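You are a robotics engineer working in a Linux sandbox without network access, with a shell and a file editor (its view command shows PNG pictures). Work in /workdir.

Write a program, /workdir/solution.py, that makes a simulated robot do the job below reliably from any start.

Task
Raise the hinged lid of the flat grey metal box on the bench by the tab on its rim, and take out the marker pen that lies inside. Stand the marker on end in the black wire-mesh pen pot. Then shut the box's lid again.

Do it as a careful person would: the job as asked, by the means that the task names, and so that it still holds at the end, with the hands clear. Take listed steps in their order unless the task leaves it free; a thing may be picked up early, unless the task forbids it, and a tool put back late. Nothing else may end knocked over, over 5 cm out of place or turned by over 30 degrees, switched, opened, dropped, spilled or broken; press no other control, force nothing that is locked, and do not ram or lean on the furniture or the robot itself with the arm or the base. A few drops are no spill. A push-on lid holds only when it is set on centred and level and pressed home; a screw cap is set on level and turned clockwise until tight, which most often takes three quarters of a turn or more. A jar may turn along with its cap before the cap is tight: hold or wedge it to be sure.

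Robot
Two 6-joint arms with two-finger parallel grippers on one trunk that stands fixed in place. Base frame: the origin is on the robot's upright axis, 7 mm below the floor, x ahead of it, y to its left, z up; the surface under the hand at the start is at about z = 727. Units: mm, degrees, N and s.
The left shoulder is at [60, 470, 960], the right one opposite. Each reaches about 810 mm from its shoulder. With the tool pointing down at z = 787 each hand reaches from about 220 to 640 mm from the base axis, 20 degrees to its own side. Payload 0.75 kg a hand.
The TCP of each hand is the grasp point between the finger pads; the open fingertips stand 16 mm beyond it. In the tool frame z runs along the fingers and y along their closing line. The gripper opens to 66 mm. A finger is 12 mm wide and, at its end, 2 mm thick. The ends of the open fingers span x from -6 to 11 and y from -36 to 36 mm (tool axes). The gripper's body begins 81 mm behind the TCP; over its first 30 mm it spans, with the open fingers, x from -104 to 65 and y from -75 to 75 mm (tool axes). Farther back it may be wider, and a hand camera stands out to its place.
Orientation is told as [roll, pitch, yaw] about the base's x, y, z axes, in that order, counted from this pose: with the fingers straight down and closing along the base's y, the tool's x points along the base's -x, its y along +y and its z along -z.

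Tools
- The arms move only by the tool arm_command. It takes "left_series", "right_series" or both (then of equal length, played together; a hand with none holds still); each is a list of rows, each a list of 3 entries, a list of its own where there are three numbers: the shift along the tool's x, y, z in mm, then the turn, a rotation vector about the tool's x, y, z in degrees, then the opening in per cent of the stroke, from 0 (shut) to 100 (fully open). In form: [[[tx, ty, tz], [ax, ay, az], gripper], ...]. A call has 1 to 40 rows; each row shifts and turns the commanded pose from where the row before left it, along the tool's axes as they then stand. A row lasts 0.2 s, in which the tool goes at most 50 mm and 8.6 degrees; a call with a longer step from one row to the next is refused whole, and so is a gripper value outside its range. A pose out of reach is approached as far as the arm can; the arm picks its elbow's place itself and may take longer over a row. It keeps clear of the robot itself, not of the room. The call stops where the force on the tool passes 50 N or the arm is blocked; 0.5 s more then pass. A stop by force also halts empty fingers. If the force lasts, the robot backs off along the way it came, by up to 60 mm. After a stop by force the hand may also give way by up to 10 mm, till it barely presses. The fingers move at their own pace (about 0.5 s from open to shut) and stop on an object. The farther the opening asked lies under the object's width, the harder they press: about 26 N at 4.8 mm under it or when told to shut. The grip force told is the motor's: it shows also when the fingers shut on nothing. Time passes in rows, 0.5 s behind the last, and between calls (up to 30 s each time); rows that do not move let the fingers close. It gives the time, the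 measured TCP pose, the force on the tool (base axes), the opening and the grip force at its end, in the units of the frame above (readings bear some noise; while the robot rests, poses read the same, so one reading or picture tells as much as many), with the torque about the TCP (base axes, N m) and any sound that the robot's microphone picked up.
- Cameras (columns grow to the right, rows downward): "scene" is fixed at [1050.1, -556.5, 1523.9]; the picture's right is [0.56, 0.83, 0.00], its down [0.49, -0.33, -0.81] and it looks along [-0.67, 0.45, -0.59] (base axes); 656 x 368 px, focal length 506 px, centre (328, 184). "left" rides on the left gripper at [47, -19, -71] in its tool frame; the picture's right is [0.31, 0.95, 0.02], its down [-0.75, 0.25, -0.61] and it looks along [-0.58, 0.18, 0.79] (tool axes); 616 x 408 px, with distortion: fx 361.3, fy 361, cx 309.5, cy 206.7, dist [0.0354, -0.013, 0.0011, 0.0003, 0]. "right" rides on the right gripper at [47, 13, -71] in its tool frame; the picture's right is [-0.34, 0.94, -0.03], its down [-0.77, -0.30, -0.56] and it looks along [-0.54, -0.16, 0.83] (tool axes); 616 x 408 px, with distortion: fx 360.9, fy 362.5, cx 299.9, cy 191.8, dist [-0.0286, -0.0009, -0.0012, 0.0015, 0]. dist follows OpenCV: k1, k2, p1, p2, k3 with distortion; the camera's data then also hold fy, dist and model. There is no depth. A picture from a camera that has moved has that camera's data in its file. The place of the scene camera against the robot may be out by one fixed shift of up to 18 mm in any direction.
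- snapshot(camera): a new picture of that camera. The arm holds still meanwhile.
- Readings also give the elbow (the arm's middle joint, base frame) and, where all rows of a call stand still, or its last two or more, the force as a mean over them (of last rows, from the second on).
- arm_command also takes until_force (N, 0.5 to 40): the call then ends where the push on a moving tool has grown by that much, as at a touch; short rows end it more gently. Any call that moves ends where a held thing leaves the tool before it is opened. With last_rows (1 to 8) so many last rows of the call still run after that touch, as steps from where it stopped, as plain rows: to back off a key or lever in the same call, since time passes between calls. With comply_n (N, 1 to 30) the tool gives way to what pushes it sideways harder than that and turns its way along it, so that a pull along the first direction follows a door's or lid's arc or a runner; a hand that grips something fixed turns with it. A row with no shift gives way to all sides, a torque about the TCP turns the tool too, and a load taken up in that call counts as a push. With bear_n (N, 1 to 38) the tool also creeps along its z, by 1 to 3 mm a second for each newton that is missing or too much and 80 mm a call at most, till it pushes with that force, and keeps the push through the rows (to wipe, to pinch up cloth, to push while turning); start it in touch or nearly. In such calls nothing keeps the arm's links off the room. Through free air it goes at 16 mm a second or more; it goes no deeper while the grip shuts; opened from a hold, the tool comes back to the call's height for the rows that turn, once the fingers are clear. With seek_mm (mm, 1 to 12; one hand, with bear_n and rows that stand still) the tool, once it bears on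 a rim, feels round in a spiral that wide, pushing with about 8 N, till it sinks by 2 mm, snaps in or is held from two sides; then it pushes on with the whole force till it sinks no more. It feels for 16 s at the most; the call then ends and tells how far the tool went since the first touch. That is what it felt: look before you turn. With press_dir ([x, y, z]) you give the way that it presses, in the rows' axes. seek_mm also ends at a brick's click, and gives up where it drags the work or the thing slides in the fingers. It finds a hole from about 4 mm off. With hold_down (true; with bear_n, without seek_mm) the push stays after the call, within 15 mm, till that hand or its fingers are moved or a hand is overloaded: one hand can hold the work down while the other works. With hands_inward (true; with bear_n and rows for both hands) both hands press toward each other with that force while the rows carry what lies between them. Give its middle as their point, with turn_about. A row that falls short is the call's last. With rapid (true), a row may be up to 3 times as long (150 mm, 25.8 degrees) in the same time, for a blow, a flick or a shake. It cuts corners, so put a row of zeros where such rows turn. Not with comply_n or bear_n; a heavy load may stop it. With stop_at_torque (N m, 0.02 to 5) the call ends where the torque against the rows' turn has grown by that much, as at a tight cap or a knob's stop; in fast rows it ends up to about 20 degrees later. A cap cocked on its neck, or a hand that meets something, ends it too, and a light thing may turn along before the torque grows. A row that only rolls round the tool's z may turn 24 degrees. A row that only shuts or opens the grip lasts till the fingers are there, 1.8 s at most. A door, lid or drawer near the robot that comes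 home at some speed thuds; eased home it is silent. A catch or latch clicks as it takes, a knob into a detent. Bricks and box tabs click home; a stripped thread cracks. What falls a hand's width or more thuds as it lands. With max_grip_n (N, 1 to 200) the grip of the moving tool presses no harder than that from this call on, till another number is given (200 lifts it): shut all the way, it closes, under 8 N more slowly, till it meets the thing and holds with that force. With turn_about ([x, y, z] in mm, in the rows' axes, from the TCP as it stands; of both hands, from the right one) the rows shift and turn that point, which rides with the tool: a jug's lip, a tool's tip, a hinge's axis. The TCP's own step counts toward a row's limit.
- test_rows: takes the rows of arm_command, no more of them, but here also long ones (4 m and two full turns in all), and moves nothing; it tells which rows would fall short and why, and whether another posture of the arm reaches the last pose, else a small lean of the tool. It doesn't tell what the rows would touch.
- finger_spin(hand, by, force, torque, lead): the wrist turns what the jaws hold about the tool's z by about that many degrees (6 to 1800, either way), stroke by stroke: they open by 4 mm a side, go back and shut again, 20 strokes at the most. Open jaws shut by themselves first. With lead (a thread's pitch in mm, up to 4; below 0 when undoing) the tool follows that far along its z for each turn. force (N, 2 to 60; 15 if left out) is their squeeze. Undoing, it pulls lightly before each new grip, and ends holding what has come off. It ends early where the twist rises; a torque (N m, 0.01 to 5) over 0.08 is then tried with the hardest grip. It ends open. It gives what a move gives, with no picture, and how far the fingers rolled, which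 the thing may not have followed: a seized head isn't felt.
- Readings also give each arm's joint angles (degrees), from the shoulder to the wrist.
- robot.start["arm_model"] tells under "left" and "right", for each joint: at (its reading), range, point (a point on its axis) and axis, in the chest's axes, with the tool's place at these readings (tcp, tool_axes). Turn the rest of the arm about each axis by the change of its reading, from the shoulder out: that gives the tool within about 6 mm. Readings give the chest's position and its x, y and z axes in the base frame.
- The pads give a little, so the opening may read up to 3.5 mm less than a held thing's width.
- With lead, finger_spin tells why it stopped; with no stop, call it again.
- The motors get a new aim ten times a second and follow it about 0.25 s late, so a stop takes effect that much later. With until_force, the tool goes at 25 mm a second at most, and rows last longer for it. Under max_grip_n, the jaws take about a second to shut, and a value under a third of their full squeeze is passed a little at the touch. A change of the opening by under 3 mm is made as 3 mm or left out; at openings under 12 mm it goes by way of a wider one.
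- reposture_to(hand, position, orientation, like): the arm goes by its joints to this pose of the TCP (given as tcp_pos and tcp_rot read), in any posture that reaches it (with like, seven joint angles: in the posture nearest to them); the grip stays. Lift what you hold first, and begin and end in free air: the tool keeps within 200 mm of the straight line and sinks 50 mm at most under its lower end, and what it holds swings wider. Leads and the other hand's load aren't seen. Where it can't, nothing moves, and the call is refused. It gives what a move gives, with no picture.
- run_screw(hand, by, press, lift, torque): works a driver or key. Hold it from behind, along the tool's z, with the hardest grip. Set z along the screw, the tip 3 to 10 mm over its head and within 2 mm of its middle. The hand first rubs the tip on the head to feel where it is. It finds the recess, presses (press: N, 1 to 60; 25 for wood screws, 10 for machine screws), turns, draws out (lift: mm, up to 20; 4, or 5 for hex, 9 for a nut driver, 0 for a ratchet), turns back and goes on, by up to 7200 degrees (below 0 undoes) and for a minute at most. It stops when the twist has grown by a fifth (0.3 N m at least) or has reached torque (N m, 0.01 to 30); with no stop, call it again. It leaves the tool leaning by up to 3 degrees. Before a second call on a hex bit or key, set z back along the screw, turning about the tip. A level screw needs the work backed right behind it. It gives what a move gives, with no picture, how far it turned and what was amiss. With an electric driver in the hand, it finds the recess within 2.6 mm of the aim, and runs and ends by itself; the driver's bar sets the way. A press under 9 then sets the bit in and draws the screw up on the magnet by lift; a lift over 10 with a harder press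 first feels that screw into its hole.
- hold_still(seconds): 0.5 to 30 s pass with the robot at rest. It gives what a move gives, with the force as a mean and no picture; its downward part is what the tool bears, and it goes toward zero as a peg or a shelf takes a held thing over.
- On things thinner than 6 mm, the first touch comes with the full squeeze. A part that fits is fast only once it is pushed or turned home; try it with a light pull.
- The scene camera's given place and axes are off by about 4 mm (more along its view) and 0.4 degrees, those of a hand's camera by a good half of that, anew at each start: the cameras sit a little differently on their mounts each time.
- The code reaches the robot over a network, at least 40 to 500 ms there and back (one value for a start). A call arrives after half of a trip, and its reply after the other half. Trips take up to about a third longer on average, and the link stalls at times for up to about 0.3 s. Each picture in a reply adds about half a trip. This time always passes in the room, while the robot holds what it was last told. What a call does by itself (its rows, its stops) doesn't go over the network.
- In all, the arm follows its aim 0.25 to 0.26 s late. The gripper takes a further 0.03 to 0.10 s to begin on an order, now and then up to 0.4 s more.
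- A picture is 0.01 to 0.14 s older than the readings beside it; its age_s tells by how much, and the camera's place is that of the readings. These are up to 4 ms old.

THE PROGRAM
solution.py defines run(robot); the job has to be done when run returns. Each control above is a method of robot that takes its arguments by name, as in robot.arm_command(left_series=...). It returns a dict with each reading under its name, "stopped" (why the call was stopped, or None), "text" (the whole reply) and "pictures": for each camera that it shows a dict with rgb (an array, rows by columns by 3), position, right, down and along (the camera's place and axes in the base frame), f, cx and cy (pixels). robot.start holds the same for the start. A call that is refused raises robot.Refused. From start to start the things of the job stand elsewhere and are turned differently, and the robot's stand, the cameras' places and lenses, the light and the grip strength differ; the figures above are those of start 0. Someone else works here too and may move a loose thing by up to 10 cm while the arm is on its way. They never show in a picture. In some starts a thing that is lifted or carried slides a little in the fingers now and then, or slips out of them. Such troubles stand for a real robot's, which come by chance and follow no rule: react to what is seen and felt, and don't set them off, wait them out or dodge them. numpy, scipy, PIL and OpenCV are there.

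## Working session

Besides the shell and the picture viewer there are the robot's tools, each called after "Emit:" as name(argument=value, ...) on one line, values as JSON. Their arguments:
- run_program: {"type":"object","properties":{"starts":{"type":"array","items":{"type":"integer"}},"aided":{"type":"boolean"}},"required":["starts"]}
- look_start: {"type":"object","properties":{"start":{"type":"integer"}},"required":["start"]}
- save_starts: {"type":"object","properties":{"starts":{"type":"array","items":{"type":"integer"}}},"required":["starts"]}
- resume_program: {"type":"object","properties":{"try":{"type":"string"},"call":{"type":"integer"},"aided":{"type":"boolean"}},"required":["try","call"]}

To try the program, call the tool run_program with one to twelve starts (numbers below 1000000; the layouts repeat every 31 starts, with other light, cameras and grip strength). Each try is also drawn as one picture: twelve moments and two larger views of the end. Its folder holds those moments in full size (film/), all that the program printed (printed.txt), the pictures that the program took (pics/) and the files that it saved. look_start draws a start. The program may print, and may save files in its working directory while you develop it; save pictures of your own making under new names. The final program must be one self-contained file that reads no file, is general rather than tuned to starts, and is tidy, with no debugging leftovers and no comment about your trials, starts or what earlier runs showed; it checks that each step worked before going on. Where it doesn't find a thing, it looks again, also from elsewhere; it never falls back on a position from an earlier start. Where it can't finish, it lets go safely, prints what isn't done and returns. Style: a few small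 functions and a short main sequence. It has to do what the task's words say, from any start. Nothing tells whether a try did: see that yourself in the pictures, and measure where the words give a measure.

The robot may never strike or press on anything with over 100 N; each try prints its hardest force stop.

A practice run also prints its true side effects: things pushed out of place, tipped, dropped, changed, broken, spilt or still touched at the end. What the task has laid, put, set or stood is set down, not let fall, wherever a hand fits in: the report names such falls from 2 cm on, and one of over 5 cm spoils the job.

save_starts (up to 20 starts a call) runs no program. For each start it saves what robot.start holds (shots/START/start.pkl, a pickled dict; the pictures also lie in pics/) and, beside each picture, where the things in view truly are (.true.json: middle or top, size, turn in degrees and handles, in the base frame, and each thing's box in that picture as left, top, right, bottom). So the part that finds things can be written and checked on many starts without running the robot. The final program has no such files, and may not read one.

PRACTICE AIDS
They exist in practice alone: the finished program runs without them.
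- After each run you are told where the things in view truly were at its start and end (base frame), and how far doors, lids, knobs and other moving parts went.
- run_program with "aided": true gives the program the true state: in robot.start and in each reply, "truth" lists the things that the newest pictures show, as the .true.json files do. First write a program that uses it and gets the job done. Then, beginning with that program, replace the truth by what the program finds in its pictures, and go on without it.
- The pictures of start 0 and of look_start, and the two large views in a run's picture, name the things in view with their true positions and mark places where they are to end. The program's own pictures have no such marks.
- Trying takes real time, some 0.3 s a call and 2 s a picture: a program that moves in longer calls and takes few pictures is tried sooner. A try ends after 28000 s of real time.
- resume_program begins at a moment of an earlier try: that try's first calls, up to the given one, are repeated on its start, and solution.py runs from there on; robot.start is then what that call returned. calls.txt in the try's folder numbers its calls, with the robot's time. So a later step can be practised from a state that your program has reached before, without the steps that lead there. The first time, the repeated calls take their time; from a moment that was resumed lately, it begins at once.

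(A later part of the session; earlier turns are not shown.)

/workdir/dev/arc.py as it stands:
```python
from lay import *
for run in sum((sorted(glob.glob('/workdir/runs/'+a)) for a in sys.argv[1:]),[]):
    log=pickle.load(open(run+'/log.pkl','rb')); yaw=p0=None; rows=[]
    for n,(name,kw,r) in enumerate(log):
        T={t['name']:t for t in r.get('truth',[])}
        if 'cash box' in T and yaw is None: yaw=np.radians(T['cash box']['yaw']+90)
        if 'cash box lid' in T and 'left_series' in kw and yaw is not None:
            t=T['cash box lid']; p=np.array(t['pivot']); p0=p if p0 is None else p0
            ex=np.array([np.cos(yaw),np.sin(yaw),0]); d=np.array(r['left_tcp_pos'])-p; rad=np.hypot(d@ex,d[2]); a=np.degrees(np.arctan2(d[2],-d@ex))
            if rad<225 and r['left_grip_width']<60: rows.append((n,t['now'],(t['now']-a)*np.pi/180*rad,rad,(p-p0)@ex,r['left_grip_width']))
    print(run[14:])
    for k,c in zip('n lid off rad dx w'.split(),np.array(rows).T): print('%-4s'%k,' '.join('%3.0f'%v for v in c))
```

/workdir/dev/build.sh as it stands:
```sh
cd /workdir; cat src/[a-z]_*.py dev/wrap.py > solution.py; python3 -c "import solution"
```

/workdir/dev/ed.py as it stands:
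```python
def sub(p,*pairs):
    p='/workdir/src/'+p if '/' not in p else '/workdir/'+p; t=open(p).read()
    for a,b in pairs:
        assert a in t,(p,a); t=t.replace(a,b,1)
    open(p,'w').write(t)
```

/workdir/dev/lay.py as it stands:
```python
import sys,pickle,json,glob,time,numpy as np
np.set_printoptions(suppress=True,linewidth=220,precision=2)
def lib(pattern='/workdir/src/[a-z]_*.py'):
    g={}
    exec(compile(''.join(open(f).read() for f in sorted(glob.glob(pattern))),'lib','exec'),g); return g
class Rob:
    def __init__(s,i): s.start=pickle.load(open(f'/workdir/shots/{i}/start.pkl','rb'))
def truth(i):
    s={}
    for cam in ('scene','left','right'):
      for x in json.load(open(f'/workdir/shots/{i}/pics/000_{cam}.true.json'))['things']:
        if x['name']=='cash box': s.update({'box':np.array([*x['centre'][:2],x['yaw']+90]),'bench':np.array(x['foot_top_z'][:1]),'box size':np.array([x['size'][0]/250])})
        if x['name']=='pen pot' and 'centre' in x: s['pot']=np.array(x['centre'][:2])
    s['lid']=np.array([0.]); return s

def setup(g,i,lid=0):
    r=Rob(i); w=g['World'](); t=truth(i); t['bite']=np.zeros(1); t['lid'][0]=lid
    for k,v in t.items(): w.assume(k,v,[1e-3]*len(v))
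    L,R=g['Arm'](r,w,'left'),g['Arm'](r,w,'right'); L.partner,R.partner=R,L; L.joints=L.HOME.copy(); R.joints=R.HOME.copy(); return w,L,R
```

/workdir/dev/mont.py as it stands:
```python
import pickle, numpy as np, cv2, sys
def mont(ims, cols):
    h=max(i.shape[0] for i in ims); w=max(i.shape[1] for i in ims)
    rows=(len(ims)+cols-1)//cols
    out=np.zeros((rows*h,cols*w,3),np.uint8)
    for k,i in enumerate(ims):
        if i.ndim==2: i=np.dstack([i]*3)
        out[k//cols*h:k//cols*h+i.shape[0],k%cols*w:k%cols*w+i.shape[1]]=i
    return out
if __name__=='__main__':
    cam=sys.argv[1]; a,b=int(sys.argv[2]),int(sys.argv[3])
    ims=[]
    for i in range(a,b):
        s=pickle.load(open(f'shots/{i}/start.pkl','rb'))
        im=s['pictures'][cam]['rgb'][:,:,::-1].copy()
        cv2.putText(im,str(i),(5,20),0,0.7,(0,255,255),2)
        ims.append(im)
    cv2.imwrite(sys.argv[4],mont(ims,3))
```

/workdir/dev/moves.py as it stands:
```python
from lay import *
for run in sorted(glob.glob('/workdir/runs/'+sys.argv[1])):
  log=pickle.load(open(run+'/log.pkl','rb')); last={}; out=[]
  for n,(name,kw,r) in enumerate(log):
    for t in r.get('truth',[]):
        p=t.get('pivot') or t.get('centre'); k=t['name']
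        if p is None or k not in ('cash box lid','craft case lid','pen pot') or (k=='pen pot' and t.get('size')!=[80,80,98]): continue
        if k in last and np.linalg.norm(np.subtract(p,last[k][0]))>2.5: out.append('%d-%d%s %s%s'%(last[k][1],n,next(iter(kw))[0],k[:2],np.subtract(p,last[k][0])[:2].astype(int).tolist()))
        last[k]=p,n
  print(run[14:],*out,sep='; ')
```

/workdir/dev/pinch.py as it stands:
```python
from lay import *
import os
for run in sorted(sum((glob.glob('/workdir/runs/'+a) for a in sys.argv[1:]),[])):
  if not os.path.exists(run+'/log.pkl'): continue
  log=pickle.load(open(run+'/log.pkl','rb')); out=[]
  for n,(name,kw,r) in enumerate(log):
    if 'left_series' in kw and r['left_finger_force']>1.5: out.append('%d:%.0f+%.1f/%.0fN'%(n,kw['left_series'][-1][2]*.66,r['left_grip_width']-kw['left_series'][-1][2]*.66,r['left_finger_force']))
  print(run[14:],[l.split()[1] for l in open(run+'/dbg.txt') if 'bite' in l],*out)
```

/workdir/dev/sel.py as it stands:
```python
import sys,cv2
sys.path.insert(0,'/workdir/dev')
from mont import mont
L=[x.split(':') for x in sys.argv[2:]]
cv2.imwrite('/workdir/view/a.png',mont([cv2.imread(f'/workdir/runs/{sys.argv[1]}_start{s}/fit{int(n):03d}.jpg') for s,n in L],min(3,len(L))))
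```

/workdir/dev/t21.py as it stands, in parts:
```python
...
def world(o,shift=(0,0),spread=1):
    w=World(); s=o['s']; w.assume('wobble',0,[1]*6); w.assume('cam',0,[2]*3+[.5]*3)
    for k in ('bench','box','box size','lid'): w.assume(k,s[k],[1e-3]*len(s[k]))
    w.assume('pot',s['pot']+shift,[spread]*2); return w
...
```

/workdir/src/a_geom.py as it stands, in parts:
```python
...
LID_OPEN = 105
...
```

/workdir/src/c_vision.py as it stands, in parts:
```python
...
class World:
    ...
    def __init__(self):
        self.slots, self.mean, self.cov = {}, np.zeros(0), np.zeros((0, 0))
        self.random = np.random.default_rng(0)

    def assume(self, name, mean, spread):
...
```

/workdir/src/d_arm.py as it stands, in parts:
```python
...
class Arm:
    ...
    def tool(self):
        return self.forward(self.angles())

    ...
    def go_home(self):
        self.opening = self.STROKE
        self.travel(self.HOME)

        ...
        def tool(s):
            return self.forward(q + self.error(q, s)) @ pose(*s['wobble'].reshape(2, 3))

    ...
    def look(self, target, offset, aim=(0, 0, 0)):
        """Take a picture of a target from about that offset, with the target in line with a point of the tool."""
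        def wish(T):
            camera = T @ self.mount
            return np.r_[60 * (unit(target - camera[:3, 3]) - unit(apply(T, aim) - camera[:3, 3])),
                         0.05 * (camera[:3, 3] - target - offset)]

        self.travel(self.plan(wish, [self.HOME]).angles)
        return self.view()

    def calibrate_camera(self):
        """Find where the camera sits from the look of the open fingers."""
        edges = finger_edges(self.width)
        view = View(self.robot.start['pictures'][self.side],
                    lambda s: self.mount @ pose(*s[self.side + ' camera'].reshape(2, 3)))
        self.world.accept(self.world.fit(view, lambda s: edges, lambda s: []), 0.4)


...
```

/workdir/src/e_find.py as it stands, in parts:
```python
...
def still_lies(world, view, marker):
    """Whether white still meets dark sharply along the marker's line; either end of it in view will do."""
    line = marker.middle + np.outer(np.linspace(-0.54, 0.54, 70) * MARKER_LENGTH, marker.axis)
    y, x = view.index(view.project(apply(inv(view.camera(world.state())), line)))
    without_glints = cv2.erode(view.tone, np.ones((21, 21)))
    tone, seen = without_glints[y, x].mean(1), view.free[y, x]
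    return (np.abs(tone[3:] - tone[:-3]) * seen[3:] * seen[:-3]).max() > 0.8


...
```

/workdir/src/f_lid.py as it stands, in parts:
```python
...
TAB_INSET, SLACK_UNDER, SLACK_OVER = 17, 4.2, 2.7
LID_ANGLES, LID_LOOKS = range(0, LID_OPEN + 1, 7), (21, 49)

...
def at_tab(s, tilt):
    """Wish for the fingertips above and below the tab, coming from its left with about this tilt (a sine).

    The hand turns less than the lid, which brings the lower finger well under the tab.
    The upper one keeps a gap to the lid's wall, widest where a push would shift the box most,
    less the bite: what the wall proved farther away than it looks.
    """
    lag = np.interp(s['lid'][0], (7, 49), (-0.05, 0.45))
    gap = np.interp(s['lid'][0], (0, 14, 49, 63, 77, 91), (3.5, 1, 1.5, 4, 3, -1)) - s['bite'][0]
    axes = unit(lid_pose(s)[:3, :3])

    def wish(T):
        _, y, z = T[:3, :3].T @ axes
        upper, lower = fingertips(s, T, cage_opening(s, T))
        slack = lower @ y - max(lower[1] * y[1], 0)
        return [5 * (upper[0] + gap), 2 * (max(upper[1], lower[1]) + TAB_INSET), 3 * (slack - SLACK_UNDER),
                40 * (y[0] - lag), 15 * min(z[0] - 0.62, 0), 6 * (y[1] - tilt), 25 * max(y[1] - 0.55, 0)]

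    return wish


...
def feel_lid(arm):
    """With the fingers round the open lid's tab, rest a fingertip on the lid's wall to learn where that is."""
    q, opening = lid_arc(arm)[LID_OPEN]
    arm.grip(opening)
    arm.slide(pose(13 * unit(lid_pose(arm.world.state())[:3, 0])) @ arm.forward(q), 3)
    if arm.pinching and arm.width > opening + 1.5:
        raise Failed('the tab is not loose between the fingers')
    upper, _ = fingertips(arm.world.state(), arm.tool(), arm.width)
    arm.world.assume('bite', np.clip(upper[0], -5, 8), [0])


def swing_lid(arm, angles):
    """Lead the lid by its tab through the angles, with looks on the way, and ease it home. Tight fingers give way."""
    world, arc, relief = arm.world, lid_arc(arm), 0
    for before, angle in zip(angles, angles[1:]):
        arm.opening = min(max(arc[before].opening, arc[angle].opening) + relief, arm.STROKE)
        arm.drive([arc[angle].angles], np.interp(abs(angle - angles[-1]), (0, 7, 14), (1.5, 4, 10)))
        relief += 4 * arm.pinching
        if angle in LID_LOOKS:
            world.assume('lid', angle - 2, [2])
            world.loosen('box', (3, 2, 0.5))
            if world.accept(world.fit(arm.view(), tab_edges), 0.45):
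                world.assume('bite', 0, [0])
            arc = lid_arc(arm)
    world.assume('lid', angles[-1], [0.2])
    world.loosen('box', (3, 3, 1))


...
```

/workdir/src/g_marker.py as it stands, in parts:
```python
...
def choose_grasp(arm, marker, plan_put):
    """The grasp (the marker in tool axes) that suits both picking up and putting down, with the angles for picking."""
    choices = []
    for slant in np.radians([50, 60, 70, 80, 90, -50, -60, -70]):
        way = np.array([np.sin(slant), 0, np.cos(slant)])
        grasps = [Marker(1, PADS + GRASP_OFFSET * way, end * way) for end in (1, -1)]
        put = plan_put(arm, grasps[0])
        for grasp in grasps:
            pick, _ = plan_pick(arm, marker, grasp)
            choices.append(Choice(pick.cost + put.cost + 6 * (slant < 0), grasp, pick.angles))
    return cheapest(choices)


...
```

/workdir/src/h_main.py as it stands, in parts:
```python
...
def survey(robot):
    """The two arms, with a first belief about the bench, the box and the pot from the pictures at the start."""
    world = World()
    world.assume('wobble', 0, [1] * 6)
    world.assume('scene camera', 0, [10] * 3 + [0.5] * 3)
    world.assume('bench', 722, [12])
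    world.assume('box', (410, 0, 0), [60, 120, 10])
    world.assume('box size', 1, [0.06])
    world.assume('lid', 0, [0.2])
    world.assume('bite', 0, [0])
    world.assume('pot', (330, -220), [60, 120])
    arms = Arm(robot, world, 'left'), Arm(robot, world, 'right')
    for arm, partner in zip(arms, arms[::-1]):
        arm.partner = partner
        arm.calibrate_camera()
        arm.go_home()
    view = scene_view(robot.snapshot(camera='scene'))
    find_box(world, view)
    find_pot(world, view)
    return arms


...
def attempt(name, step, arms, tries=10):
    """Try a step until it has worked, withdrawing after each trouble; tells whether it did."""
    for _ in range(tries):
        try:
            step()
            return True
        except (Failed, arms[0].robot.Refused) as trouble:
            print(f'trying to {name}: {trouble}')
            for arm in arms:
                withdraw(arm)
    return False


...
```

```bash
cd /workdir/dev && python3 arc.py '029*' | grep -v '^n'; grep -hE "SWING|CORR (bite|[+-])|NOTE" ../runs/029*/dbg.txt | cut -c1-200 | tr '\n' ' '; cd ..; sh dev/brief.sh '029*' | sed -E 's/ [BMP][[(][^ ]*//g' | cut -c1-400
```

```text
029_start24
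lid   -0  -0  -0  -0   6  13  20  26  33  40  47  52  60  67  75  82  90  98 105 105 105 105 105 104 105  99  91  83  76  68  61  53  45  37  30  23  17  11   4  -0  -0  -0  -0
off  -82  -7 -14 -10 -18 -16 -17 -17 -15 -13 -11 -12  -8  -6  -5  -4  -4  -3  -7  -7  -6  -4  -1  -3  -4  -2  -3  -3  -2  -6  -7 -10 -12 -14 -17 -17 -18 -16 -18  -9  -9  -9 -87
rad  219 192 179 180 181 182 183 183 184 185 184 184 186 185 184 184 184 185 185 184 210 192 181 185 184 184 184 184 186 187 186 185 182 183 184 186 186 182 181 180 180 194 221
dx     0   0   0   1   1   1   2   6   7   8   8   8   8   8   8   8   8   8   7   7   8   8   8   8   9   8   8   8   8   8   8   8   8   8   8   8   8  11  12  13  13  13  13
w     40  40  40  40  22  22  25  25  25  25  25  25  23  20  20  20  20  17  20  29  29  37  38  21  20  20  17  17  20  20  20  23  23  26  26  26  26  24  24  23  32  32  32
029_start65
lid   -0  -0  -0   4  12  18  25  34  41  49  54  62  70  77  85  92  99 105 105 105 105 105 105 105 104 105  98  92  84  77  68  63  54  47  38  31  24  17  10   4  -0  -0  -0  -0
off  -77  -3  -3 -11  -9  -8  -9  -9  -8  -9 -10  -8  -8  -7  -5  -4  -4  -7  -7  -7   0   2   1   2  -4  -7  -5  -5  -5  -4  -8  -6  -7  -8  -9  -9 -10  -8  -7  -8   0   2  -3 -72
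rad  205 183 169 168 167 166 165 166 167 166 164 169 173 172 170 171 172 173 173 197 224 222 180 169 171 171 171 171 170 171 170 174 166 164 166 166 167 167 168 169 170 170 185 208
dx     0   0   0   0   0   0   0   2   2   2   2   2   2   2   2   2   2   2   2   2   2   2   2   2   2   2   2   2   2   2   2   2   2   2   2   2   2   2   2   2   2   2   2   2
w     53  53  53  36  27  24  24  24  24  27  24  22  22  18  19  19  19  19  28  28  28  36  36  36  18  18  18  18  18  18  21  21  21  24  27  27  27  24  24  28  36  46  46  46
029_start66
lid   -0  -0  -0   5  12  19  26  32  39  46  52  59  67  73  82  89  97 104 105 105 105 105 103 105  99  92  85  76  69  62  56  47  38  32  24  17  11   4  -0  -0  -0  -0
off  -78  -9  -8 -16 -15 -15 -14 -15 -14 -13 -12 -10  -9 -10  -8  -7  -6  -4  -2  -2   0   1  -5  -7  -5  -5  -6  -6  -9  -9  -9 -13 -12 -13 -16 -16 -15 -15  -9  -9 -13 -83
rad  217 196 180 181 180 181 181 183 184 185 183 187 188 187 186 187 187 188 185 205 194 184 188 187 187 186 186 186 185 184 184 179 181 182 182 181 181 181 179 179 194 219
dx     0   0   0   1   1   2   4   6  10  10  10  10  10  10  10  10  10  10  10  10  10  10  10   7   7   7   7   7   7   7   7   7   8   8   8   8   9   8  10  10  10  10
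w     46  46  46  29  24  24  24  27  27  27  24  21  21  21  18  18  18  18  28  27  35  35  18  18  18  17  17  17  20  20  20  25  24  24  24  25  24  24  29  38  38  38
029_start76
lid   -0  -0   6  12  20  27  33  39  46  52  59  66  73  81  88  96 105 105 105 105 105 105 105 105 105 101  94  86  78  70  64  55  47  38  31  23  17  10   4  -0  -0  -0
off   -9  -9 -14 -13 -10  -8  -7  -7  -5  -4  -2  -2  -2  -1  -1  -1  -6 -10  -6   1   6   5   4  -1  -3  -1  -0   0   1  -2  -0  -2  -4  -6  -8 -11 -11 -12 -15  -8  -7 -13
rad  214 198 198 198 197 195 195 195 195 193 192 190 187 185 183 182 179 172 193 223 224 186 175 179 178 181 182 183 185 186 189 189 190 193 193 197 198 198 198 197 197 211
dx     0   0   0   0   0   2   5   8   9   9   9   9   9   9   9   9  -4  -5   0   0   2   2   2  -2  -2  -7  -7  -7  -7  -7  -7  -2   0   0   0   0   0   2   2   3   3   3
w     43  43  29  26  24  24  24  27  27  24  21  21  21  18  18  18  19  28  28  28  36  36  36  18  18  17  17  17  17  20  20  23  24  27  27  27  24  24  27  27  38  38
CORR +4.8 CORR +0.1 SWING 2 1 1 2 2 3 3 2 4 2 2 2 2 2 2 CORR bite-1.0 CORR +0.7 CORR +7.6 SWING 1 1 1 3 5 3 3 0 0 0 1 1 2 2 -0 CORR +3.2 CORR -0.9 SWING 1 2 1 4 5 7 8 2 5 7 3 -0 -0 -1 -1 CORR bite+1.4 CORR -1.4 CORR +3.1 SWING -0 0 1 3 4 10 3 3 2 0 1 -1 1 1 2 CORR +4.2 CORR +3.0 SWING 1 0 -1 2 2 1 3 3 5 6 4 3 3 3 3 CORR bite+0.5 CORR -1.5 CORR +3.0 SWING 0 0 1 2 3 3 5 3 1 1 1 0 2 3 0 CORR +3.6 CORR +1.7 SWING 1 1 1 3 2 3 4 3 4 4 4 3 4 5 1 CORR bite+0.3 CORR -1.7 CORR +4.8 SWING -1 -0 1 2 3 7 4 3 2 0 1 0 2 1 1 == 029_start24
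B(-0,519,112) b75 p77 b79 b86 b77 b80 b80 c+4.8 b73 c+0.1 r1-4 b78 p59 b77 #14L87 c_r50$1 b82 #16L83 c#17:1.3 cy+0z-3 cy+1z+4 p59 p63 #20H76 #21H77 cy+1z+3 p57 p56 #24S74 b78 b83 b87 cbite-1.0 b72 c+0.7 b74 c+7.6 r0-5 b82
== 029_start65
B(-0,464,19) b61 p65 b77 b78 b82 b86 b74 c+3.2 b76 c-0.9 r-1-8 b78 p67 b67 #14L71 c_r80$5 b73 #16L76 c#17:1.4 cy-1z-4 cy+1z-1 p60 p61 #20H79 #21H67 cy+1z+1 p55 p60 #24S85 b72 b67 b79 cbite+1.4 b68 c-1.4 b74 c+3.1 r-1-10 b74
== 029_start66
B(-0,478,90) b76 p76 b79 b85 b76 b84 b68 c+4.2 b78 c+3.0 r-1-6 b75 p67 b71 #14L81 c_r-60$13 b55 #16L70 c#17:1.0 cy+0z+6 cy-3z+2 p62 p59 #20H69 #21H64 cy-1z+2 p49 p60 #24S93 b74 b75 b78 cbite+0.5 b70 c-1.5 b73 c+3.0 r0-5 b75
== 029_start76
B(-0,471,42) b77 p73 b76 b84 b80 b78 b70 c+3.6 b70 c+1.7 r1-5 b77 p66 b61 #14L87 c_r80$10 b80 #16L82 c#17:1.2 cy-1z-5 cy+2z+4 p65 p67 #20H79 #21H39 cy+0z+1 p55 p60 #24S80 b76 b76 b81 cbite+0.3 b74 c-1.7 b74 c+4.8 r-1-7 b75
```

```bash
cd /workdir/dev; python3 - <<'E'
from ed import sub
sub('f_lid.py',
("LID_ANGLES, LID_LOOKS = range(0, LID_OPEN + 1, 7), (21, 49)","LID_ANGLES, LOOK_ANGLE = range(0, LID_OPEN + 1, 7), 42"),
("(0, 14, 49, 63, 77, 91), (3.5, 1, 1.5, 4, 3, -1))","(0, 14, 42, 63, 91), (3.5, 1.5, 1.5, 4.5, 1.5))"),
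("np.clip(upper[0], -5, 8)","np.clip(upper[0] + 1.5, -4, 10)"),
("if angle in LID_LOOKS:","if angle == LOOK_ANGLE:"),("with looks on the way","with a look on the way"))
E
cd ..; sh dev/build.sh
```

```text
(no output)
```

Emit:
run_program(starts=[76,79,28,53,42,50], aided=true)

```text
start 76: the program ran to its end; ended at 232 s after 96 calls; force stops 0; side effects: none; picture: runs/030_start76/film.png
truly, at the start (base frame, mm): cash box lid middle [379.0, 45.0, 787.0], turned to -0.0 degrees (shut 0.0, open 105.0); pen pot top [403.0, -152.0, 715.0], turned -37.0 degrees; pen pot middle [403.0, -152.0, 760.0], turned -37.0 degrees; cash box middle [383.0, 45.0, 738.0], turned -92.0 degrees; orange carrying handle middle [440.0, -373.0, 781.0], turned to -0.0 degrees (shut 0.0, open 95.0); craft case lid middle [432.0, -380.0, 770.0], turned to -0.0 degrees (shut 0.0, open 112.0); orange clasp middle [392.0, -418.0, 754.0], turned to -0.0 degrees (shut 0.0, open 80.0); craft case middle [431.0, -381.0, 737.0], turned -47.0 degrees; card trimming middle [549.0, -272.0, 712.0], turned 71.0 degrees; beige film offcut middle [540.0, -297.0, 711.0], its own corners [[530.0, -284.0, 711.0], [536.0, -313.0, 711.0], [549.0, -310.0, 711.0], [543.0, -282.0, 711.0]], 100% lying open; card trimming middle [567.0, -259.0, 713.0], turned 36.0 degrees; card trimming middle [565.0, -296.0, 713.0], turned -13.0 degrees; pink film offcut middle [546.0, -329.0, 711.0], its own corners [[539.0, -322.0, 711.0], [542.0, -338.0, 711.0], [553.0, -336.0, 711.0], [549.0, -319.0, 711.0]], 100% lying open; card trimming middle [578.0, -281.0, 713.0], turned -47.0 degrees; green film offcut middle [579.0, -288.0, 712.0], its own corners [[560.0, -271.0, 713.0], [572.0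, -312.0, 711.0], [598.0, -306.0, 715.0], [586.0, -264.0, 711.0]], 100% lying open; coral blossom sprig middle [667.0, -4.0, 749.0], turned -11.0 degrees
truly, at the end (base frame, mm): cash box lid middle [386.0, 37.0, 787.0], turned to -0.0 degrees (shut 0.0, open 105.0); marker pen middle [420.0, -144.0, 782.0], turned 39.0 degrees; pen pot top [403.0, -152.0, 715.0], turned -37.0 degrees; orange carrying handle middle [440.0, -373.0, 781.0], turned to -0.0 degrees (shut 0.0, open 95.0); craft case lid middle [432.0, -380.0, 770.0], turned to -0.0 degrees (shut 0.0, open 112.0); orange clasp middle [392.0, -418.0, 754.0], turned to -0.0 degrees (shut 0.0, open 80.0); craft case middle [431.0, -381.0, 737.0], turned -47.0 degrees
truly, parts that move: cash box lid turns from 0 (shut) to 105 (open) degrees: -0 at the start, -0 to 105 on the way, -0 at the end; orange carrying handle turns from 0 (shut) to 95 (open) degrees: -0 at the start, -0 to -0 on the way, -0 at the end; craft case lid turns from 0 (shut) to 112 (open) degrees: -0 at the start, -0 to -0 on the way, -0 at the end; orange clasp turns from 0 (shut) to 80 (open) degrees: -0 at the start, -0 to -0 on the way, -0 at the end

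start 79: the program ran to its end; ended at 243 s after 97 calls; force stops 0; side effects: none; picture: runs/030_start79/film.png
truly, at the start (base frame, mm): cash box lid middle [354.0, 27.0, 783.0], turned to -0.0 degrees (shut 0.0, open 105.0); cash box middle [357.0, 27.0, 737.0], turned -89.0 degrees; pen pot middle [304.0, -280.0, 760.0], turned -134.0 degrees; orange carrying handle middle [423.0, -409.0, 782.0], turned to -0.0 degrees (shut 0.0, open 95.0); craft case lid middle [414.0, -413.0, 770.0], turned to -0.0 degrees (shut 0.0, open 112.0)
truly, at the end (base frame, mm): cash box lid middle [358.0, 23.0, 783.0], turned to -0.0 degrees (shut 0.0, open 105.0); marker pen middle [306.0, -276.0, 783.0], turned -4.0 degrees; orange carrying handle middle [423.0, -409.0, 782.0], turned to -0.0 degrees (shut 0.0, open 95.0); craft case lid middle [414.0, -413.0, 770.0], turned to -0.0 degrees (shut 0.0, open 112.0); pen pot middle [304.0, -280.0, 760.0], turned -134.0 degrees; craft case middle [412.0, -414.0, 737.0], turned -67.0 degrees
truly, parts that move: cash box lid turns from 0 (shut) to 105 (open) degrees: -0 at the start, -0 to 105 on the way, -0 at the end; orange carrying handle turns from 0 (shut) to 95 (open) degrees: -0 at the start, -0 to -0 on the way, -0 at the end; craft case lid turns from 0 (shut) to 112 (open) degrees: -0 at the start, -0 to -0 on the way, -0 at the end; orange clasp turns from 0 (shut) to 80 (open) degrees: -0 at the start, -0 to -0 on the way, -0 at the end

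start 28: the program ran to its end; ended at 235 s after 94 calls; force stops 0; side effects: none; picture: runs/030_start28/film.png
truly, at the start (base frame, mm): cash box lid middle [426.0, -3.0, 798.0], turned to -0.0 degrees (shut 0.0, open 105.0); pen pot top [333.0, -282.0, 732.0], turned -26.0 degrees; pen pot middle [333.0, -282.0, 777.0], turned -26.0 degrees; orange carrying handle middle [476.0, -423.0, 799.0], turned to -0.0 degrees (shut 0.0, open 95.0); craft case lid middle [467.0, -428.0, 788.0], turned to -0.0 degrees (shut 0.0, open 112.0); cash box middle [429.0, -2.0, 753.0], turned -74.0 degrees; orange clasp middle [418.0, -455.0, 772.0], turned to -0.0 degrees (shut 0.0, open 80.0); craft case middle [465.0, -429.0, 754.0], turned -61.0 degrees; card trimming middle [582.0, -357.0, 730.0], turned 64.0 degrees; card trimming middle [601.0, -347.0, 731.0], turned 28.0 degrees; beige film offcut middle [570.0, -382.0, 729.0], its own corners [[562.0, -367.0, 729.0], [565.0, -397.0, 729.0], [578.0, -396.0, 729.0], [575.0, -366.0, 729.0]], 100% lying open; card trimming middle [596.0, -383.0, 730.0], turned -22.0 degrees; card trimming middle [609.0, -370.0, 731.0], turned -54.0 degrees; pink film offcut middle [572.0, -413.0, 729.0], its own corners [[566.0, -406.0, 729.0], [567.0, -422.0, 729.0], [578.0, -421.0, 729.0], [577.0, -405.0, 729.0]], 100% lying open; green film offcut middle [610.0, -378.0, 729.0], its own corners [[593.0, -358.0, 730.0], [601.0, -400.0, 729.0], [626.0, -397.0, 731.0], [620.0, -354.0, 729.0]], 100% lying open; card trimming middle [600.0, -397.0, 731.0], turned -20.0 degrees
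truly, at the end (base frame, mm): cash box lid middle [439.0, 0.0, 798.0], turned to -0.0 degrees (shut 0.0, open 105.0); marker pen middle [336.0, -279.0, 800.0], turned 22.0 degrees; orange carrying handle middle [476.0, -423.0, 799.0], turned to -0.0 degrees (shut 0.0, open 95.0); craft case lid middle [467.0, -428.0, 788.0], turned to -0.0 degrees (shut 0.0, open 112.0); orange clasp middle [418.0, -455.0, 772.0], turned to -0.0 degrees (shut 0.0, open 80.0); pen pot middle [333.0, -282.0, 777.0], turned -26.0 degrees; craft case middle [465.0, -429.0, 754.0], turned -61.0 degrees
truly, parts that move: cash box lid turns from 0 (shut) to 105 (open) degrees: -0 at the start, -0 to 105 on the way, -0 at the end; orange carrying handle turns from 0 (shut) to 95 (open) degrees: -0 at the start, -0 to -0 on the way, -0 at the end; craft case lid turns from 0 (shut) to 112 (open) degrees: -0 at the start, -0 to -0 on the way, -0 at the end; orange clasp turns from 0 (shut) to 80 (open) degrees: -0 at the start, -0 to -0 on the way, -0 at the end

start 53: the program ran to its end; ended at 293 s after 110 calls; force stops 0; side effects: none; picture: runs/030_start53/film.png
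truly, at the start (base frame, mm): cash box lid middle [365.0, 145.0, 790.0], turned to -0.0 degrees (shut 0.0, open 105.0); pen pot top [349.0, -158.0, 725.0], turned 47.0 degrees; pen pot middle [349.0, -158.0, 770.0], turned 47.0 degrees; cash box middle [368.0, 146.0, 746.0], turned -80.0 degrees; orange carrying handle middle [438.0, -291.0, 791.0], turned to -0.0 degrees (shut 0.0, open 95.0); craft case lid middle [433.0, -300.0, 780.0], turned to -0.0 degrees (shut 0.0, open 112.0); card trimming middle [553.0, -172.0, 723.0], turned 73.0 degrees; card trimming middle [570.0, -158.0, 723.0], turned 38.0 degrees; beige film offcut middle [544.0, -198.0, 721.0], its own corners [[534.0, -185.0, 721.0], [541.0, -214.0, 721.0], [554.0, -210.0, 721.0], [547.0, -182.0, 721.0]], 100% lying open; craft case middle [432.0, -302.0, 747.0], turned -28.0 degrees; card trimming middle [570.0, -196.0, 723.0], turned -11.0 degrees; card trimming middle [582.0, -180.0, 723.0], turned -45.0 degrees; green film offcut middle [583.0, -187.0, 722.0], its own corners [[564.0, -171.0, 723.0], [577.0, -211.0, 721.0], [602.0, -204.0, 725.0], [589.0, -162.0, 721.0]], 100% lying open; pink film offcut middle [551.0, -229.0, 721.0], its own corners [[544.0, -222.0, 721.0], [548.0, -238.0, 721.0], [559.0, -235.0, 721.0], [555.0, -219.0, 721.0]], 100% lying open; card trimming middle [577.0, -205.0, 723.0], turned -51.0 degrees; cream film offcut middle [559.0, -249.0, 726.0], its own corners [[572.0, -248.0, 723.0], [550.0, -240.0, 726.0], [550.0, -245.0, 733.0], [571.0, -252.0, 731.0]], 86% lying open
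truly, at the end (base frame, mm): cash box lid middle [367.0, 139.0, 790.0], turned to -0.0 degrees (shut 0.0, open 105.0); marker pen middle [356.0, -156.0, 792.0], turned 100.0 degrees; orange carrying handle middle [438.0, -291.0, 791.0], turned to -0.0 degrees (shut 0.0, open 95.0); craft case lid middle [433.0, -300.0, 780.0], turned to -0.0 degrees (shut 0.0, open 112.0); craft case middle [432.0, -302.0, 747.0], turned -28.0 degrees
truly, parts that move: cash box lid turns from 0 (shut) to 105 (open) degrees: -0 at the start, -0 to 105 on the way, -0 at the end; orange carrying handle turns from 0 (shut) to 95 (open) degrees: -0 at the start, -0 to -0 on the way, -0 at the end; craft case lid turns from 0 (shut) to 112 (open) degrees: -0 at the start, -0 to -0 on the way, -0 at the end; orange clasp turns from 0 (shut) to 80 (open) degrees: -0 at the start, -0 to -0 on the way, -0 at the end
trying to stand the marker in the pot: the marker has moved

start 42: the program ran to its end; ended at 282 s after 100 calls; force stops 0; side effects: none; picture: runs/030_start42/film.png
truly, at the start (base frame, mm): cash box lid middle [410.0, -12.0, 795.0], turned to -0.0 degrees (shut 0.0, open 105.0); pen pot top [386.0, -222.0, 721.0], turned -93.0 degrees; pen pot middle [386.0, -222.0, 766.0], turned -93.0 degrees; orange carrying handle middle [456.0, -402.0, 788.0], turned to -0.0 degrees (shut 0.0, open 95.0); cash box middle [414.0, -12.0, 745.0], turned -97.0 degrees; orange clasp middle [390.0, -397.0, 760.0], turned to -0.0 degrees (shut 0.0, open 80.0); craft case lid middle [445.0, -401.0, 776.0], turned to -0.0 degrees (shut 0.0, open 112.0); craft case middle [443.0, -401.0, 743.0], turned -94.0 degrees; card trimming middle [528.0,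 -349.0, 719.0], turned 62.0 degrees; card trimming middle [547.0, -339.0, 720.0], turned 27.0 degrees; card trimming middle [540.0, -375.0, 719.0], turned -24.0 degrees; card trimming middle [555.0, -363.0, 720.0], turned -55.0 degrees; green film offcut middle [555.0, -370.0, 718.0], its own corners [[539.0, -350.0, 718.0], [545.0, -392.0, 717.0], [571.0, -390.0, 720.0], [565.0, -346.0, 717.0]], 100% lying open; card trimming middle [544.0, -390.0, 720.0], turned -20.0 degrees; grey film offcut middle [552.0, -434.0, 717.0], its own corners [[536.0, -409.0, 717.0], [539.0, -462.0, 717.0], [569.0, -460.0, 717.0], [565.0, -407.0, 717.0]], 100% lying open; dark grey film offcut middle [546.0, -499.0, 717.0], its own corners [[534.0, -479.0, 717.0], [536.0, -520.0, 717.0], [558.0, -519.0, 717.0], [556.0, -478.0, 717.0]], 100% lying open
truly, at the end (base frame, mm): cash box lid middle [424.0, -15.0, 795.0], turned to -0.0 degrees (shut 0.0, open 105.0); marker pen middle [396.0, -205.0, 788.0], turned 66.0 degrees; pen pot top [386.0, -222.0, 721.0], turned -93.0 degrees; orange carrying handle middle [456.0, -402.0, 788.0], turned to -0.0 degrees (shut 0.0, open 95.0); craft case lid middle [445.0, -401.0, 776.0], turned to -0.0 degrees (shut 0.0, open 112.0); orange clasp middle [390.0, -397.0, 760.0], turned to -0.0 degrees (shut 0.0, open 80.0); craft case middle [443.0, -401.0, 743.0], turned -94.0 degrees; pen pot middle [386.0, -222.0, 766.0], turned -93.0 degrees
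truly, parts that move: cash box lid turns from 0 (shut) to 105 (open) degrees: -0 at the start, -0 to 105 on the way, -0 at the end; orange carrying handle turns from 0 (shut) to 95 (open) degrees: -0 at the start, -0 to -0 on the way, -0 at the end; orange clasp turns from 0 (shut) to 80 (open) degrees: -0 at the start, -0 to -0 on the way, -0 at the end; craft case lid turns from 0 (shut) to 112 (open) degrees: -0 at the start, -0 to -0 on the way, -0 at the end

start 50: the program ran to its end; ended at 242 s after 98 calls; force stops 0; side effects: none; picture: runs/030_start50/film.png
truly, at the start (base frame, mm): cash box lid middle [400.0, 38.0, 798.0], turned to -0.0 degrees (shut 0.0, open 105.0); pen pot middle [271.0, -273.0, 770.0], turned 93.0 degrees; cash box middle [404.0, 37.0, 748.0], turned -101.0 degrees; orange carrying handle middle [402.0, -423.0, 791.0], turned to -0.0 degrees (shut 0.0, open 95.0); craft case lid middle [392.0, -423.0, 780.0], turned to -0.0 degrees (shut 0.0, open 112.0); orange clasp middle [336.0, -424.0, 764.0], turned to -0.0 degrees (shut 0.0, open 80.0); craft case middle [390.0, -423.0, 747.0], turned -90.0 degrees; card trimming middle [511.0, -318.0, 723.0], turned 61.0 degrees; beige film offcut middle [497.0, -341.0, 721.0], its own corners [[490.0, -327.0, 721.0], [491.0, -356.0, 721.0], [505.0, -356.0, 721.0], [503.0, -326.0, 721.0]], 100% lying open; card trimming middle [530.0, -308.0, 723.0], turned 26.0 degrees; pink film offcut middle [498.0, -373.0, 721.0], its own corners [[492.0, -365.0, 721.0], [493.0, -382.0, 721.0], [504.0, -381.0, 721.0], [503.0, -365.0, 721.0]], 100% lying open; card trimming middle [523.0, -344.0, 723.0], turned -25.0 degrees
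truly, at the end (base frame, mm): cash box lid middle [401.0, 38.0, 798.0], turned to -0.0 degrees (shut 0.0, open 105.0); marker pen middle [280.0, -269.0, 793.0], turned 120.0 degrees; orange carrying handle middle [402.0, -423.0, 791.0], turned to -0.0 degrees (shut 0.0, open 95.0); craft case lid middle [392.0, -423.0, 780.0], turned to -0.0 degrees (shut 0.0, open 112.0); orange clasp middle [336.0, -424.0, 764.0], turned to -0.0 degrees (shut 0.0, open 80.0); pen pot middle [271.0, -273.0, 770.0], turned 93.0 degrees; craft case middle [390.0, -423.0, 747.0], turned -90.0 degrees; cream film offcut middle [501.0, -395.0, 726.0], its own corners [[514.0, -397.0, 724.0], [495.0, -384.0, 726.0], [494.0, -389.0, 733.0], [512.0, -401.0, 731.0]], 86% lying open
truly, parts that move: cash box lid turns from 0 (shut) to 105 (open) degrees: -0 at the start, -0 to 105 on the way, -0 at the end; orange carrying handle turns from 0 (shut) to 95 (open) degrees: -0 at the start, -0 to -0 on the way, -0 at the end; craft case lid turns from 0 (shut) to 112 (open) degrees: -0 at the start, -0 to -0 on the way, -0 at the end; orange clasp turns from 0 (shut) to 80 (open) degrees: -0 at the start, -0 to -0 on the way, -0 at the end
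```

```bash
cd /workdir/dev && cp ../solution.py sol030.py; python3 arc.py '030*' | grep -E '^(0|lid|dx)' | sed 's/  */ /g; s/-0/0/g'; python3 pinch.py '030*'; python3 moves.py '030*'; cd ..; sh dev/brief.sh '030*' | sed -E 's/ [BMP][[(][^ ]*//g' | cut -c1-400
```

```text
030_start28
lid 0 0 0 4 11 18 26 32 39 46 52 60 68 76 83 90 97 104 105 105 105 105 105 104 105 99 92 84 76 68 61 52 45 38 31 23 17 10 2 0 0 0 0
dx 0 0 1 3 4 4 4 5 8 12 12 12 12 12 12 12 12 12 12 12 14 14 14 14 13 13 13 13 13 12 12 12 12 13 13 13 13 13 13 13 13 13 13
030_start42
lid 0 0 7 14 20 26 33 40 49 54 62 69 76 84 91 98 105 105 105 105 105 105 104 105 99 92 84 77 70 63 55 48 40 31 24 18 11 4 0 0 0
dx 0 0 0 0 0 0 0 0 4 4 3 3 3 3 3 3 5 5 5 5 5 5 5 5 5 5 5 5 5 5 5 5 8 13 13 15 15 15 15 15 15
030_start50
lid 0 0 0 6 13 19 26 32 40 46 52 60 68 74 82 90 97 104 105 105 105 105 105 104 105 99 91 84 76 70 61 55 47 39 30 24 18 11 4 0 0 0
dx 0 0 0 0 0 0 0 0 0 0 0 0 0 0 0 0 0 0 0 0 0 0 0 0 0 -1 -1 -1 -1 -1 -1 -1 0 0 0 0 0 0 0 0 0 0
030_start53
lid 0 0 0 5 12 18 25 32 40 48 54 61 68 75 82 90 98 104 105 105 105 105 105 105 103 105 98 91 84 76 68 60 53 46 38 32 24 17 10 3 0 0 0 0
dx 0 0 0 0 0 0 0 0 0 1 1 1 1 1 1 1 1 1 1 1 1 1 1 1 1 1 1 1 1 1 1 1 1 1 2 2 2 2 2 0 1 1 1 1
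030_start76
lid 0 0 6 12 20 27 33 39 46 53 60 68 75 83 90 97 104 105 105 105 105 105 105 101 94 86 79 71 64 56 46 39 29 23 17 10 4 0 0 0
dx 0 0 0 0 1 1 1 4 5 5 5 5 5 5 5 5 5 5 5 5 5 -3 -2 -3 -3 -3 -3 -3 -3 -2 3 6 7 7 7 7 7 7 7 7
030_start79
lid 0 0 0 6 11 18 26 33 41 49 55 62 70 78 85 93 100 105 105 105 105 105 103 105 98 91 83 77 68 61 53 46 38 32 24 18 11 5 0 0 0 0
dx 0 0 0 4 4 4 4 4 4 4 4 4 4 4 4 4 4 4 4 4 4 4 4 4 4 4 4 4 4 4 4 4 4 4 4 4 4 4 4 4 4 4
030_start28 ['bite+0.2'] 72:18+1.2/2N
030_start42 ['bite+3.8']
030_start50 ['bite+2.6'] 76:21+0.9/2N
030_start53 ['bite+1.1'] 87:17+0.4/2N 88:17+0.4/2N 103:35+2.4/14N
030_start76 ['bite+2.8'] 74:17+0.7/3N
030_start79 ['bite-0.3'] 75:17+0.3/2N
030_start28; 17-18l ca[3, 0]; 19-20l ca[4, 0]; 44-45r ca[2, 3]
030_start42; 19-20l ca[4, -1]; 86-87l ca[3, -2]; 88-89l ca[5, -1]
030_start50
030_start53
030_start76; 17-18l ca[3, 0]; 72-73l ca[-8, 0]; 81-82l ca[5, -2]; 82-83l ca[3, -1]
030_start79; 12-13l ca[4, -2]
== 030_start28
B(-0,507,21) b91 p76 b82 b69 b70 b75 b59 c+3.3 r0-9 b70 p59 b77 #13L84 c_r60$1 b82 #15L74 c#16:1.3 cy-3z-3 cy+3z+4 p66 p67 #19H83 #20H67 cy+1z+6 p63 p56 #23S83 b63 b64 b69 cbite+0.2 b62 c-0.3 r0-5 b66
== 030_start42
B(-0,503,-23) b61 p41! b68 b89 b84 b79 b56 c+5.6 r2-7 b77 p64 b71 #13L90 c_r80$6 b76 #15L88 c#16:0.3 b78 #18L88 c#19:0.2 cy+2z-2 cy-1z-4 p61 p53 #22H61 #23H61 cy-3z+2 p52 p60 #26S87 b77 b75 b82 cbite+3.8 b58 c+3.9 r1-6 b79
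== 030_start50
B(-0,492,20) b86 p81 b78 b85 b79 b79 b73 c+2.0 r-1-6 b76 p63 b79 #13L87 c_r70$1 b79 #15L83 c#16:1.0 cy+2z-1 cy+0z-1 p69 p77 #19H89 #20H84 cy-5z+1 p55 p58 #23S84 b79 b71 b76 cbite+2.6 b71 c-3.9 r2-6 b74
== 030_start53
B(-0,448,160) b90 p76 b76 b83 b75 b83 b70 c+1.8 r1-8 b77 p60 b73 #13L89 c_r50$1 b90 #15L74 c#16:0.4 b90 #18L22 
   the marker has moved
  p62 b72 #21L64 c_r80$12 b93 #23L60 c#24:1.2 cy+1z+2 cy-2z+4 p65 p67 #27H59 #28H63 cy-4z+2 p56 p56 #31S81 b76 b68 b82 cbite+1.1 b71 c-1.5 r0-4 b71
== 030_start76
B(-0,471,42) b77 p73 b76 b84 b82 b79 b69 c+2.1 r0-6 b76 p64 b66 #13L87 c_r80$10 b86 #15L81 c#16:1.2 cy+1z+0 cy+1z+0 p64 p62 #19H76 #20H41 cy+0z+4 p51 p60 #23S85 b77 b75 b83 cbite+2.8 b75 c-1.7 r0-6 b74
== 030_start79
B(-0,440,29) b83 p75 b78 b88 b79 b75 b66 c+2.3 r0-9 b81 p65 b68 #13L75 c_r70$1 b78 #15L77 c#16:1.1 cy+1z+1 cy+1z+3 p57 p68 #19H72 #20H70 cy+5z+1 p49 p57 #23S71 b72 b69 b78 cbite-0.3 b65 c-0.1 r0-5 b76
```

```bash
cd /workdir && python3 dev/sel.py 030 42:15 42:16 42:19; grep -E "MARK|T marker" runs/030_start42/dbg.txt | head -6
```

```text
   T marker pen ([414.0, -13.0, 730.0], -97.0, 0, [135.0, 20.0, 18.0])
   T marker pen ([420.0, -12.0, 730.0], -98.0, 0, [135.0, 20.0, 18.0])
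38 MARK 13 lying 0.90 [411.4, -14.2, 733.8] [-0.14, -0.99, -0.0]
40 MARK 15 lying 0.88 [409.9, -18.6, 733.9] [-0.12, -0.99, -0.0]
44 MARK 18 lying 0.88 [410.0, -18.2, 733.9] [-0.12, -0.99, -0.0]
   T marker pen ([393.0, -215.0, 907.0], 83.0, 80, [135.0, 20.0, 18.0])
```

View /workdir/view/a.png

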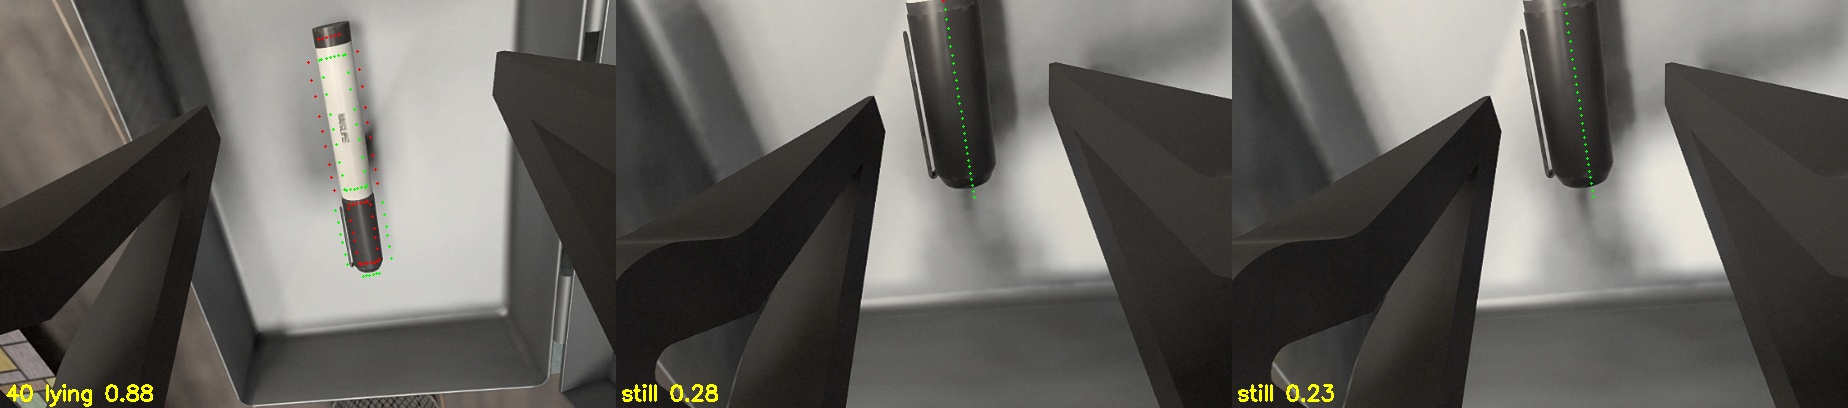

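```bash
cd /workdir/dev; python3 - <<'E'
from ed import sub
sub('e_find.py',("np.linspace(-0.54, 0.54, 70)","np.linspace(-0.62, 0.62, 80)"),("Whether white still meets dark","Whether light still meets dark"))
sub('c_vision.py',("        self.random = np.random.default_rng(0)\n",'''        self.random, self.troubles = np.random.default_rng(0), 0

    def whim(self, count=None):
        """Random numbers that grow with each trouble, so that a step is not tried again in just the same way."""
        return self.troubles * self.random.uniform(-1, 1, count)
'''))
sub('d_arm.py',('''in line with a point of the tool."""
''','''in line with a point of the tool."""
        offset = offset + 4 * self.world.whim(3)

'''))
sub('g_marker.py',("pick.cost + put.cost + 6 * (slant < 0), grasp","pick.cost + put.cost + 6 * (slant < 0) + 2 * arm.world.whim(), grasp"))
sub('h_main.py',("""    for _ in range(tries):
        try:""","""    for troubles in range(tries):
        arms[0].world.troubles = troubles
        try:"""),
("""        arm.calibrate_camera()
        arm.go_home()
""","""        arm.calibrate_camera()
        with suppress(Failed):
            arm.go_home()
"""),
('''"""The two arms, with a first belief about the bench, the box and the pot from the pictures at the start."""''','''"""The two arms, with a first belief about the box and the pot, sought on the bench by the scene camera."""'''))
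E
cd ..; sh dev/build.sh;  awk 'length>120{print FILENAME": "FNR": "length}' src/*.py
```

```text
(no output)
```

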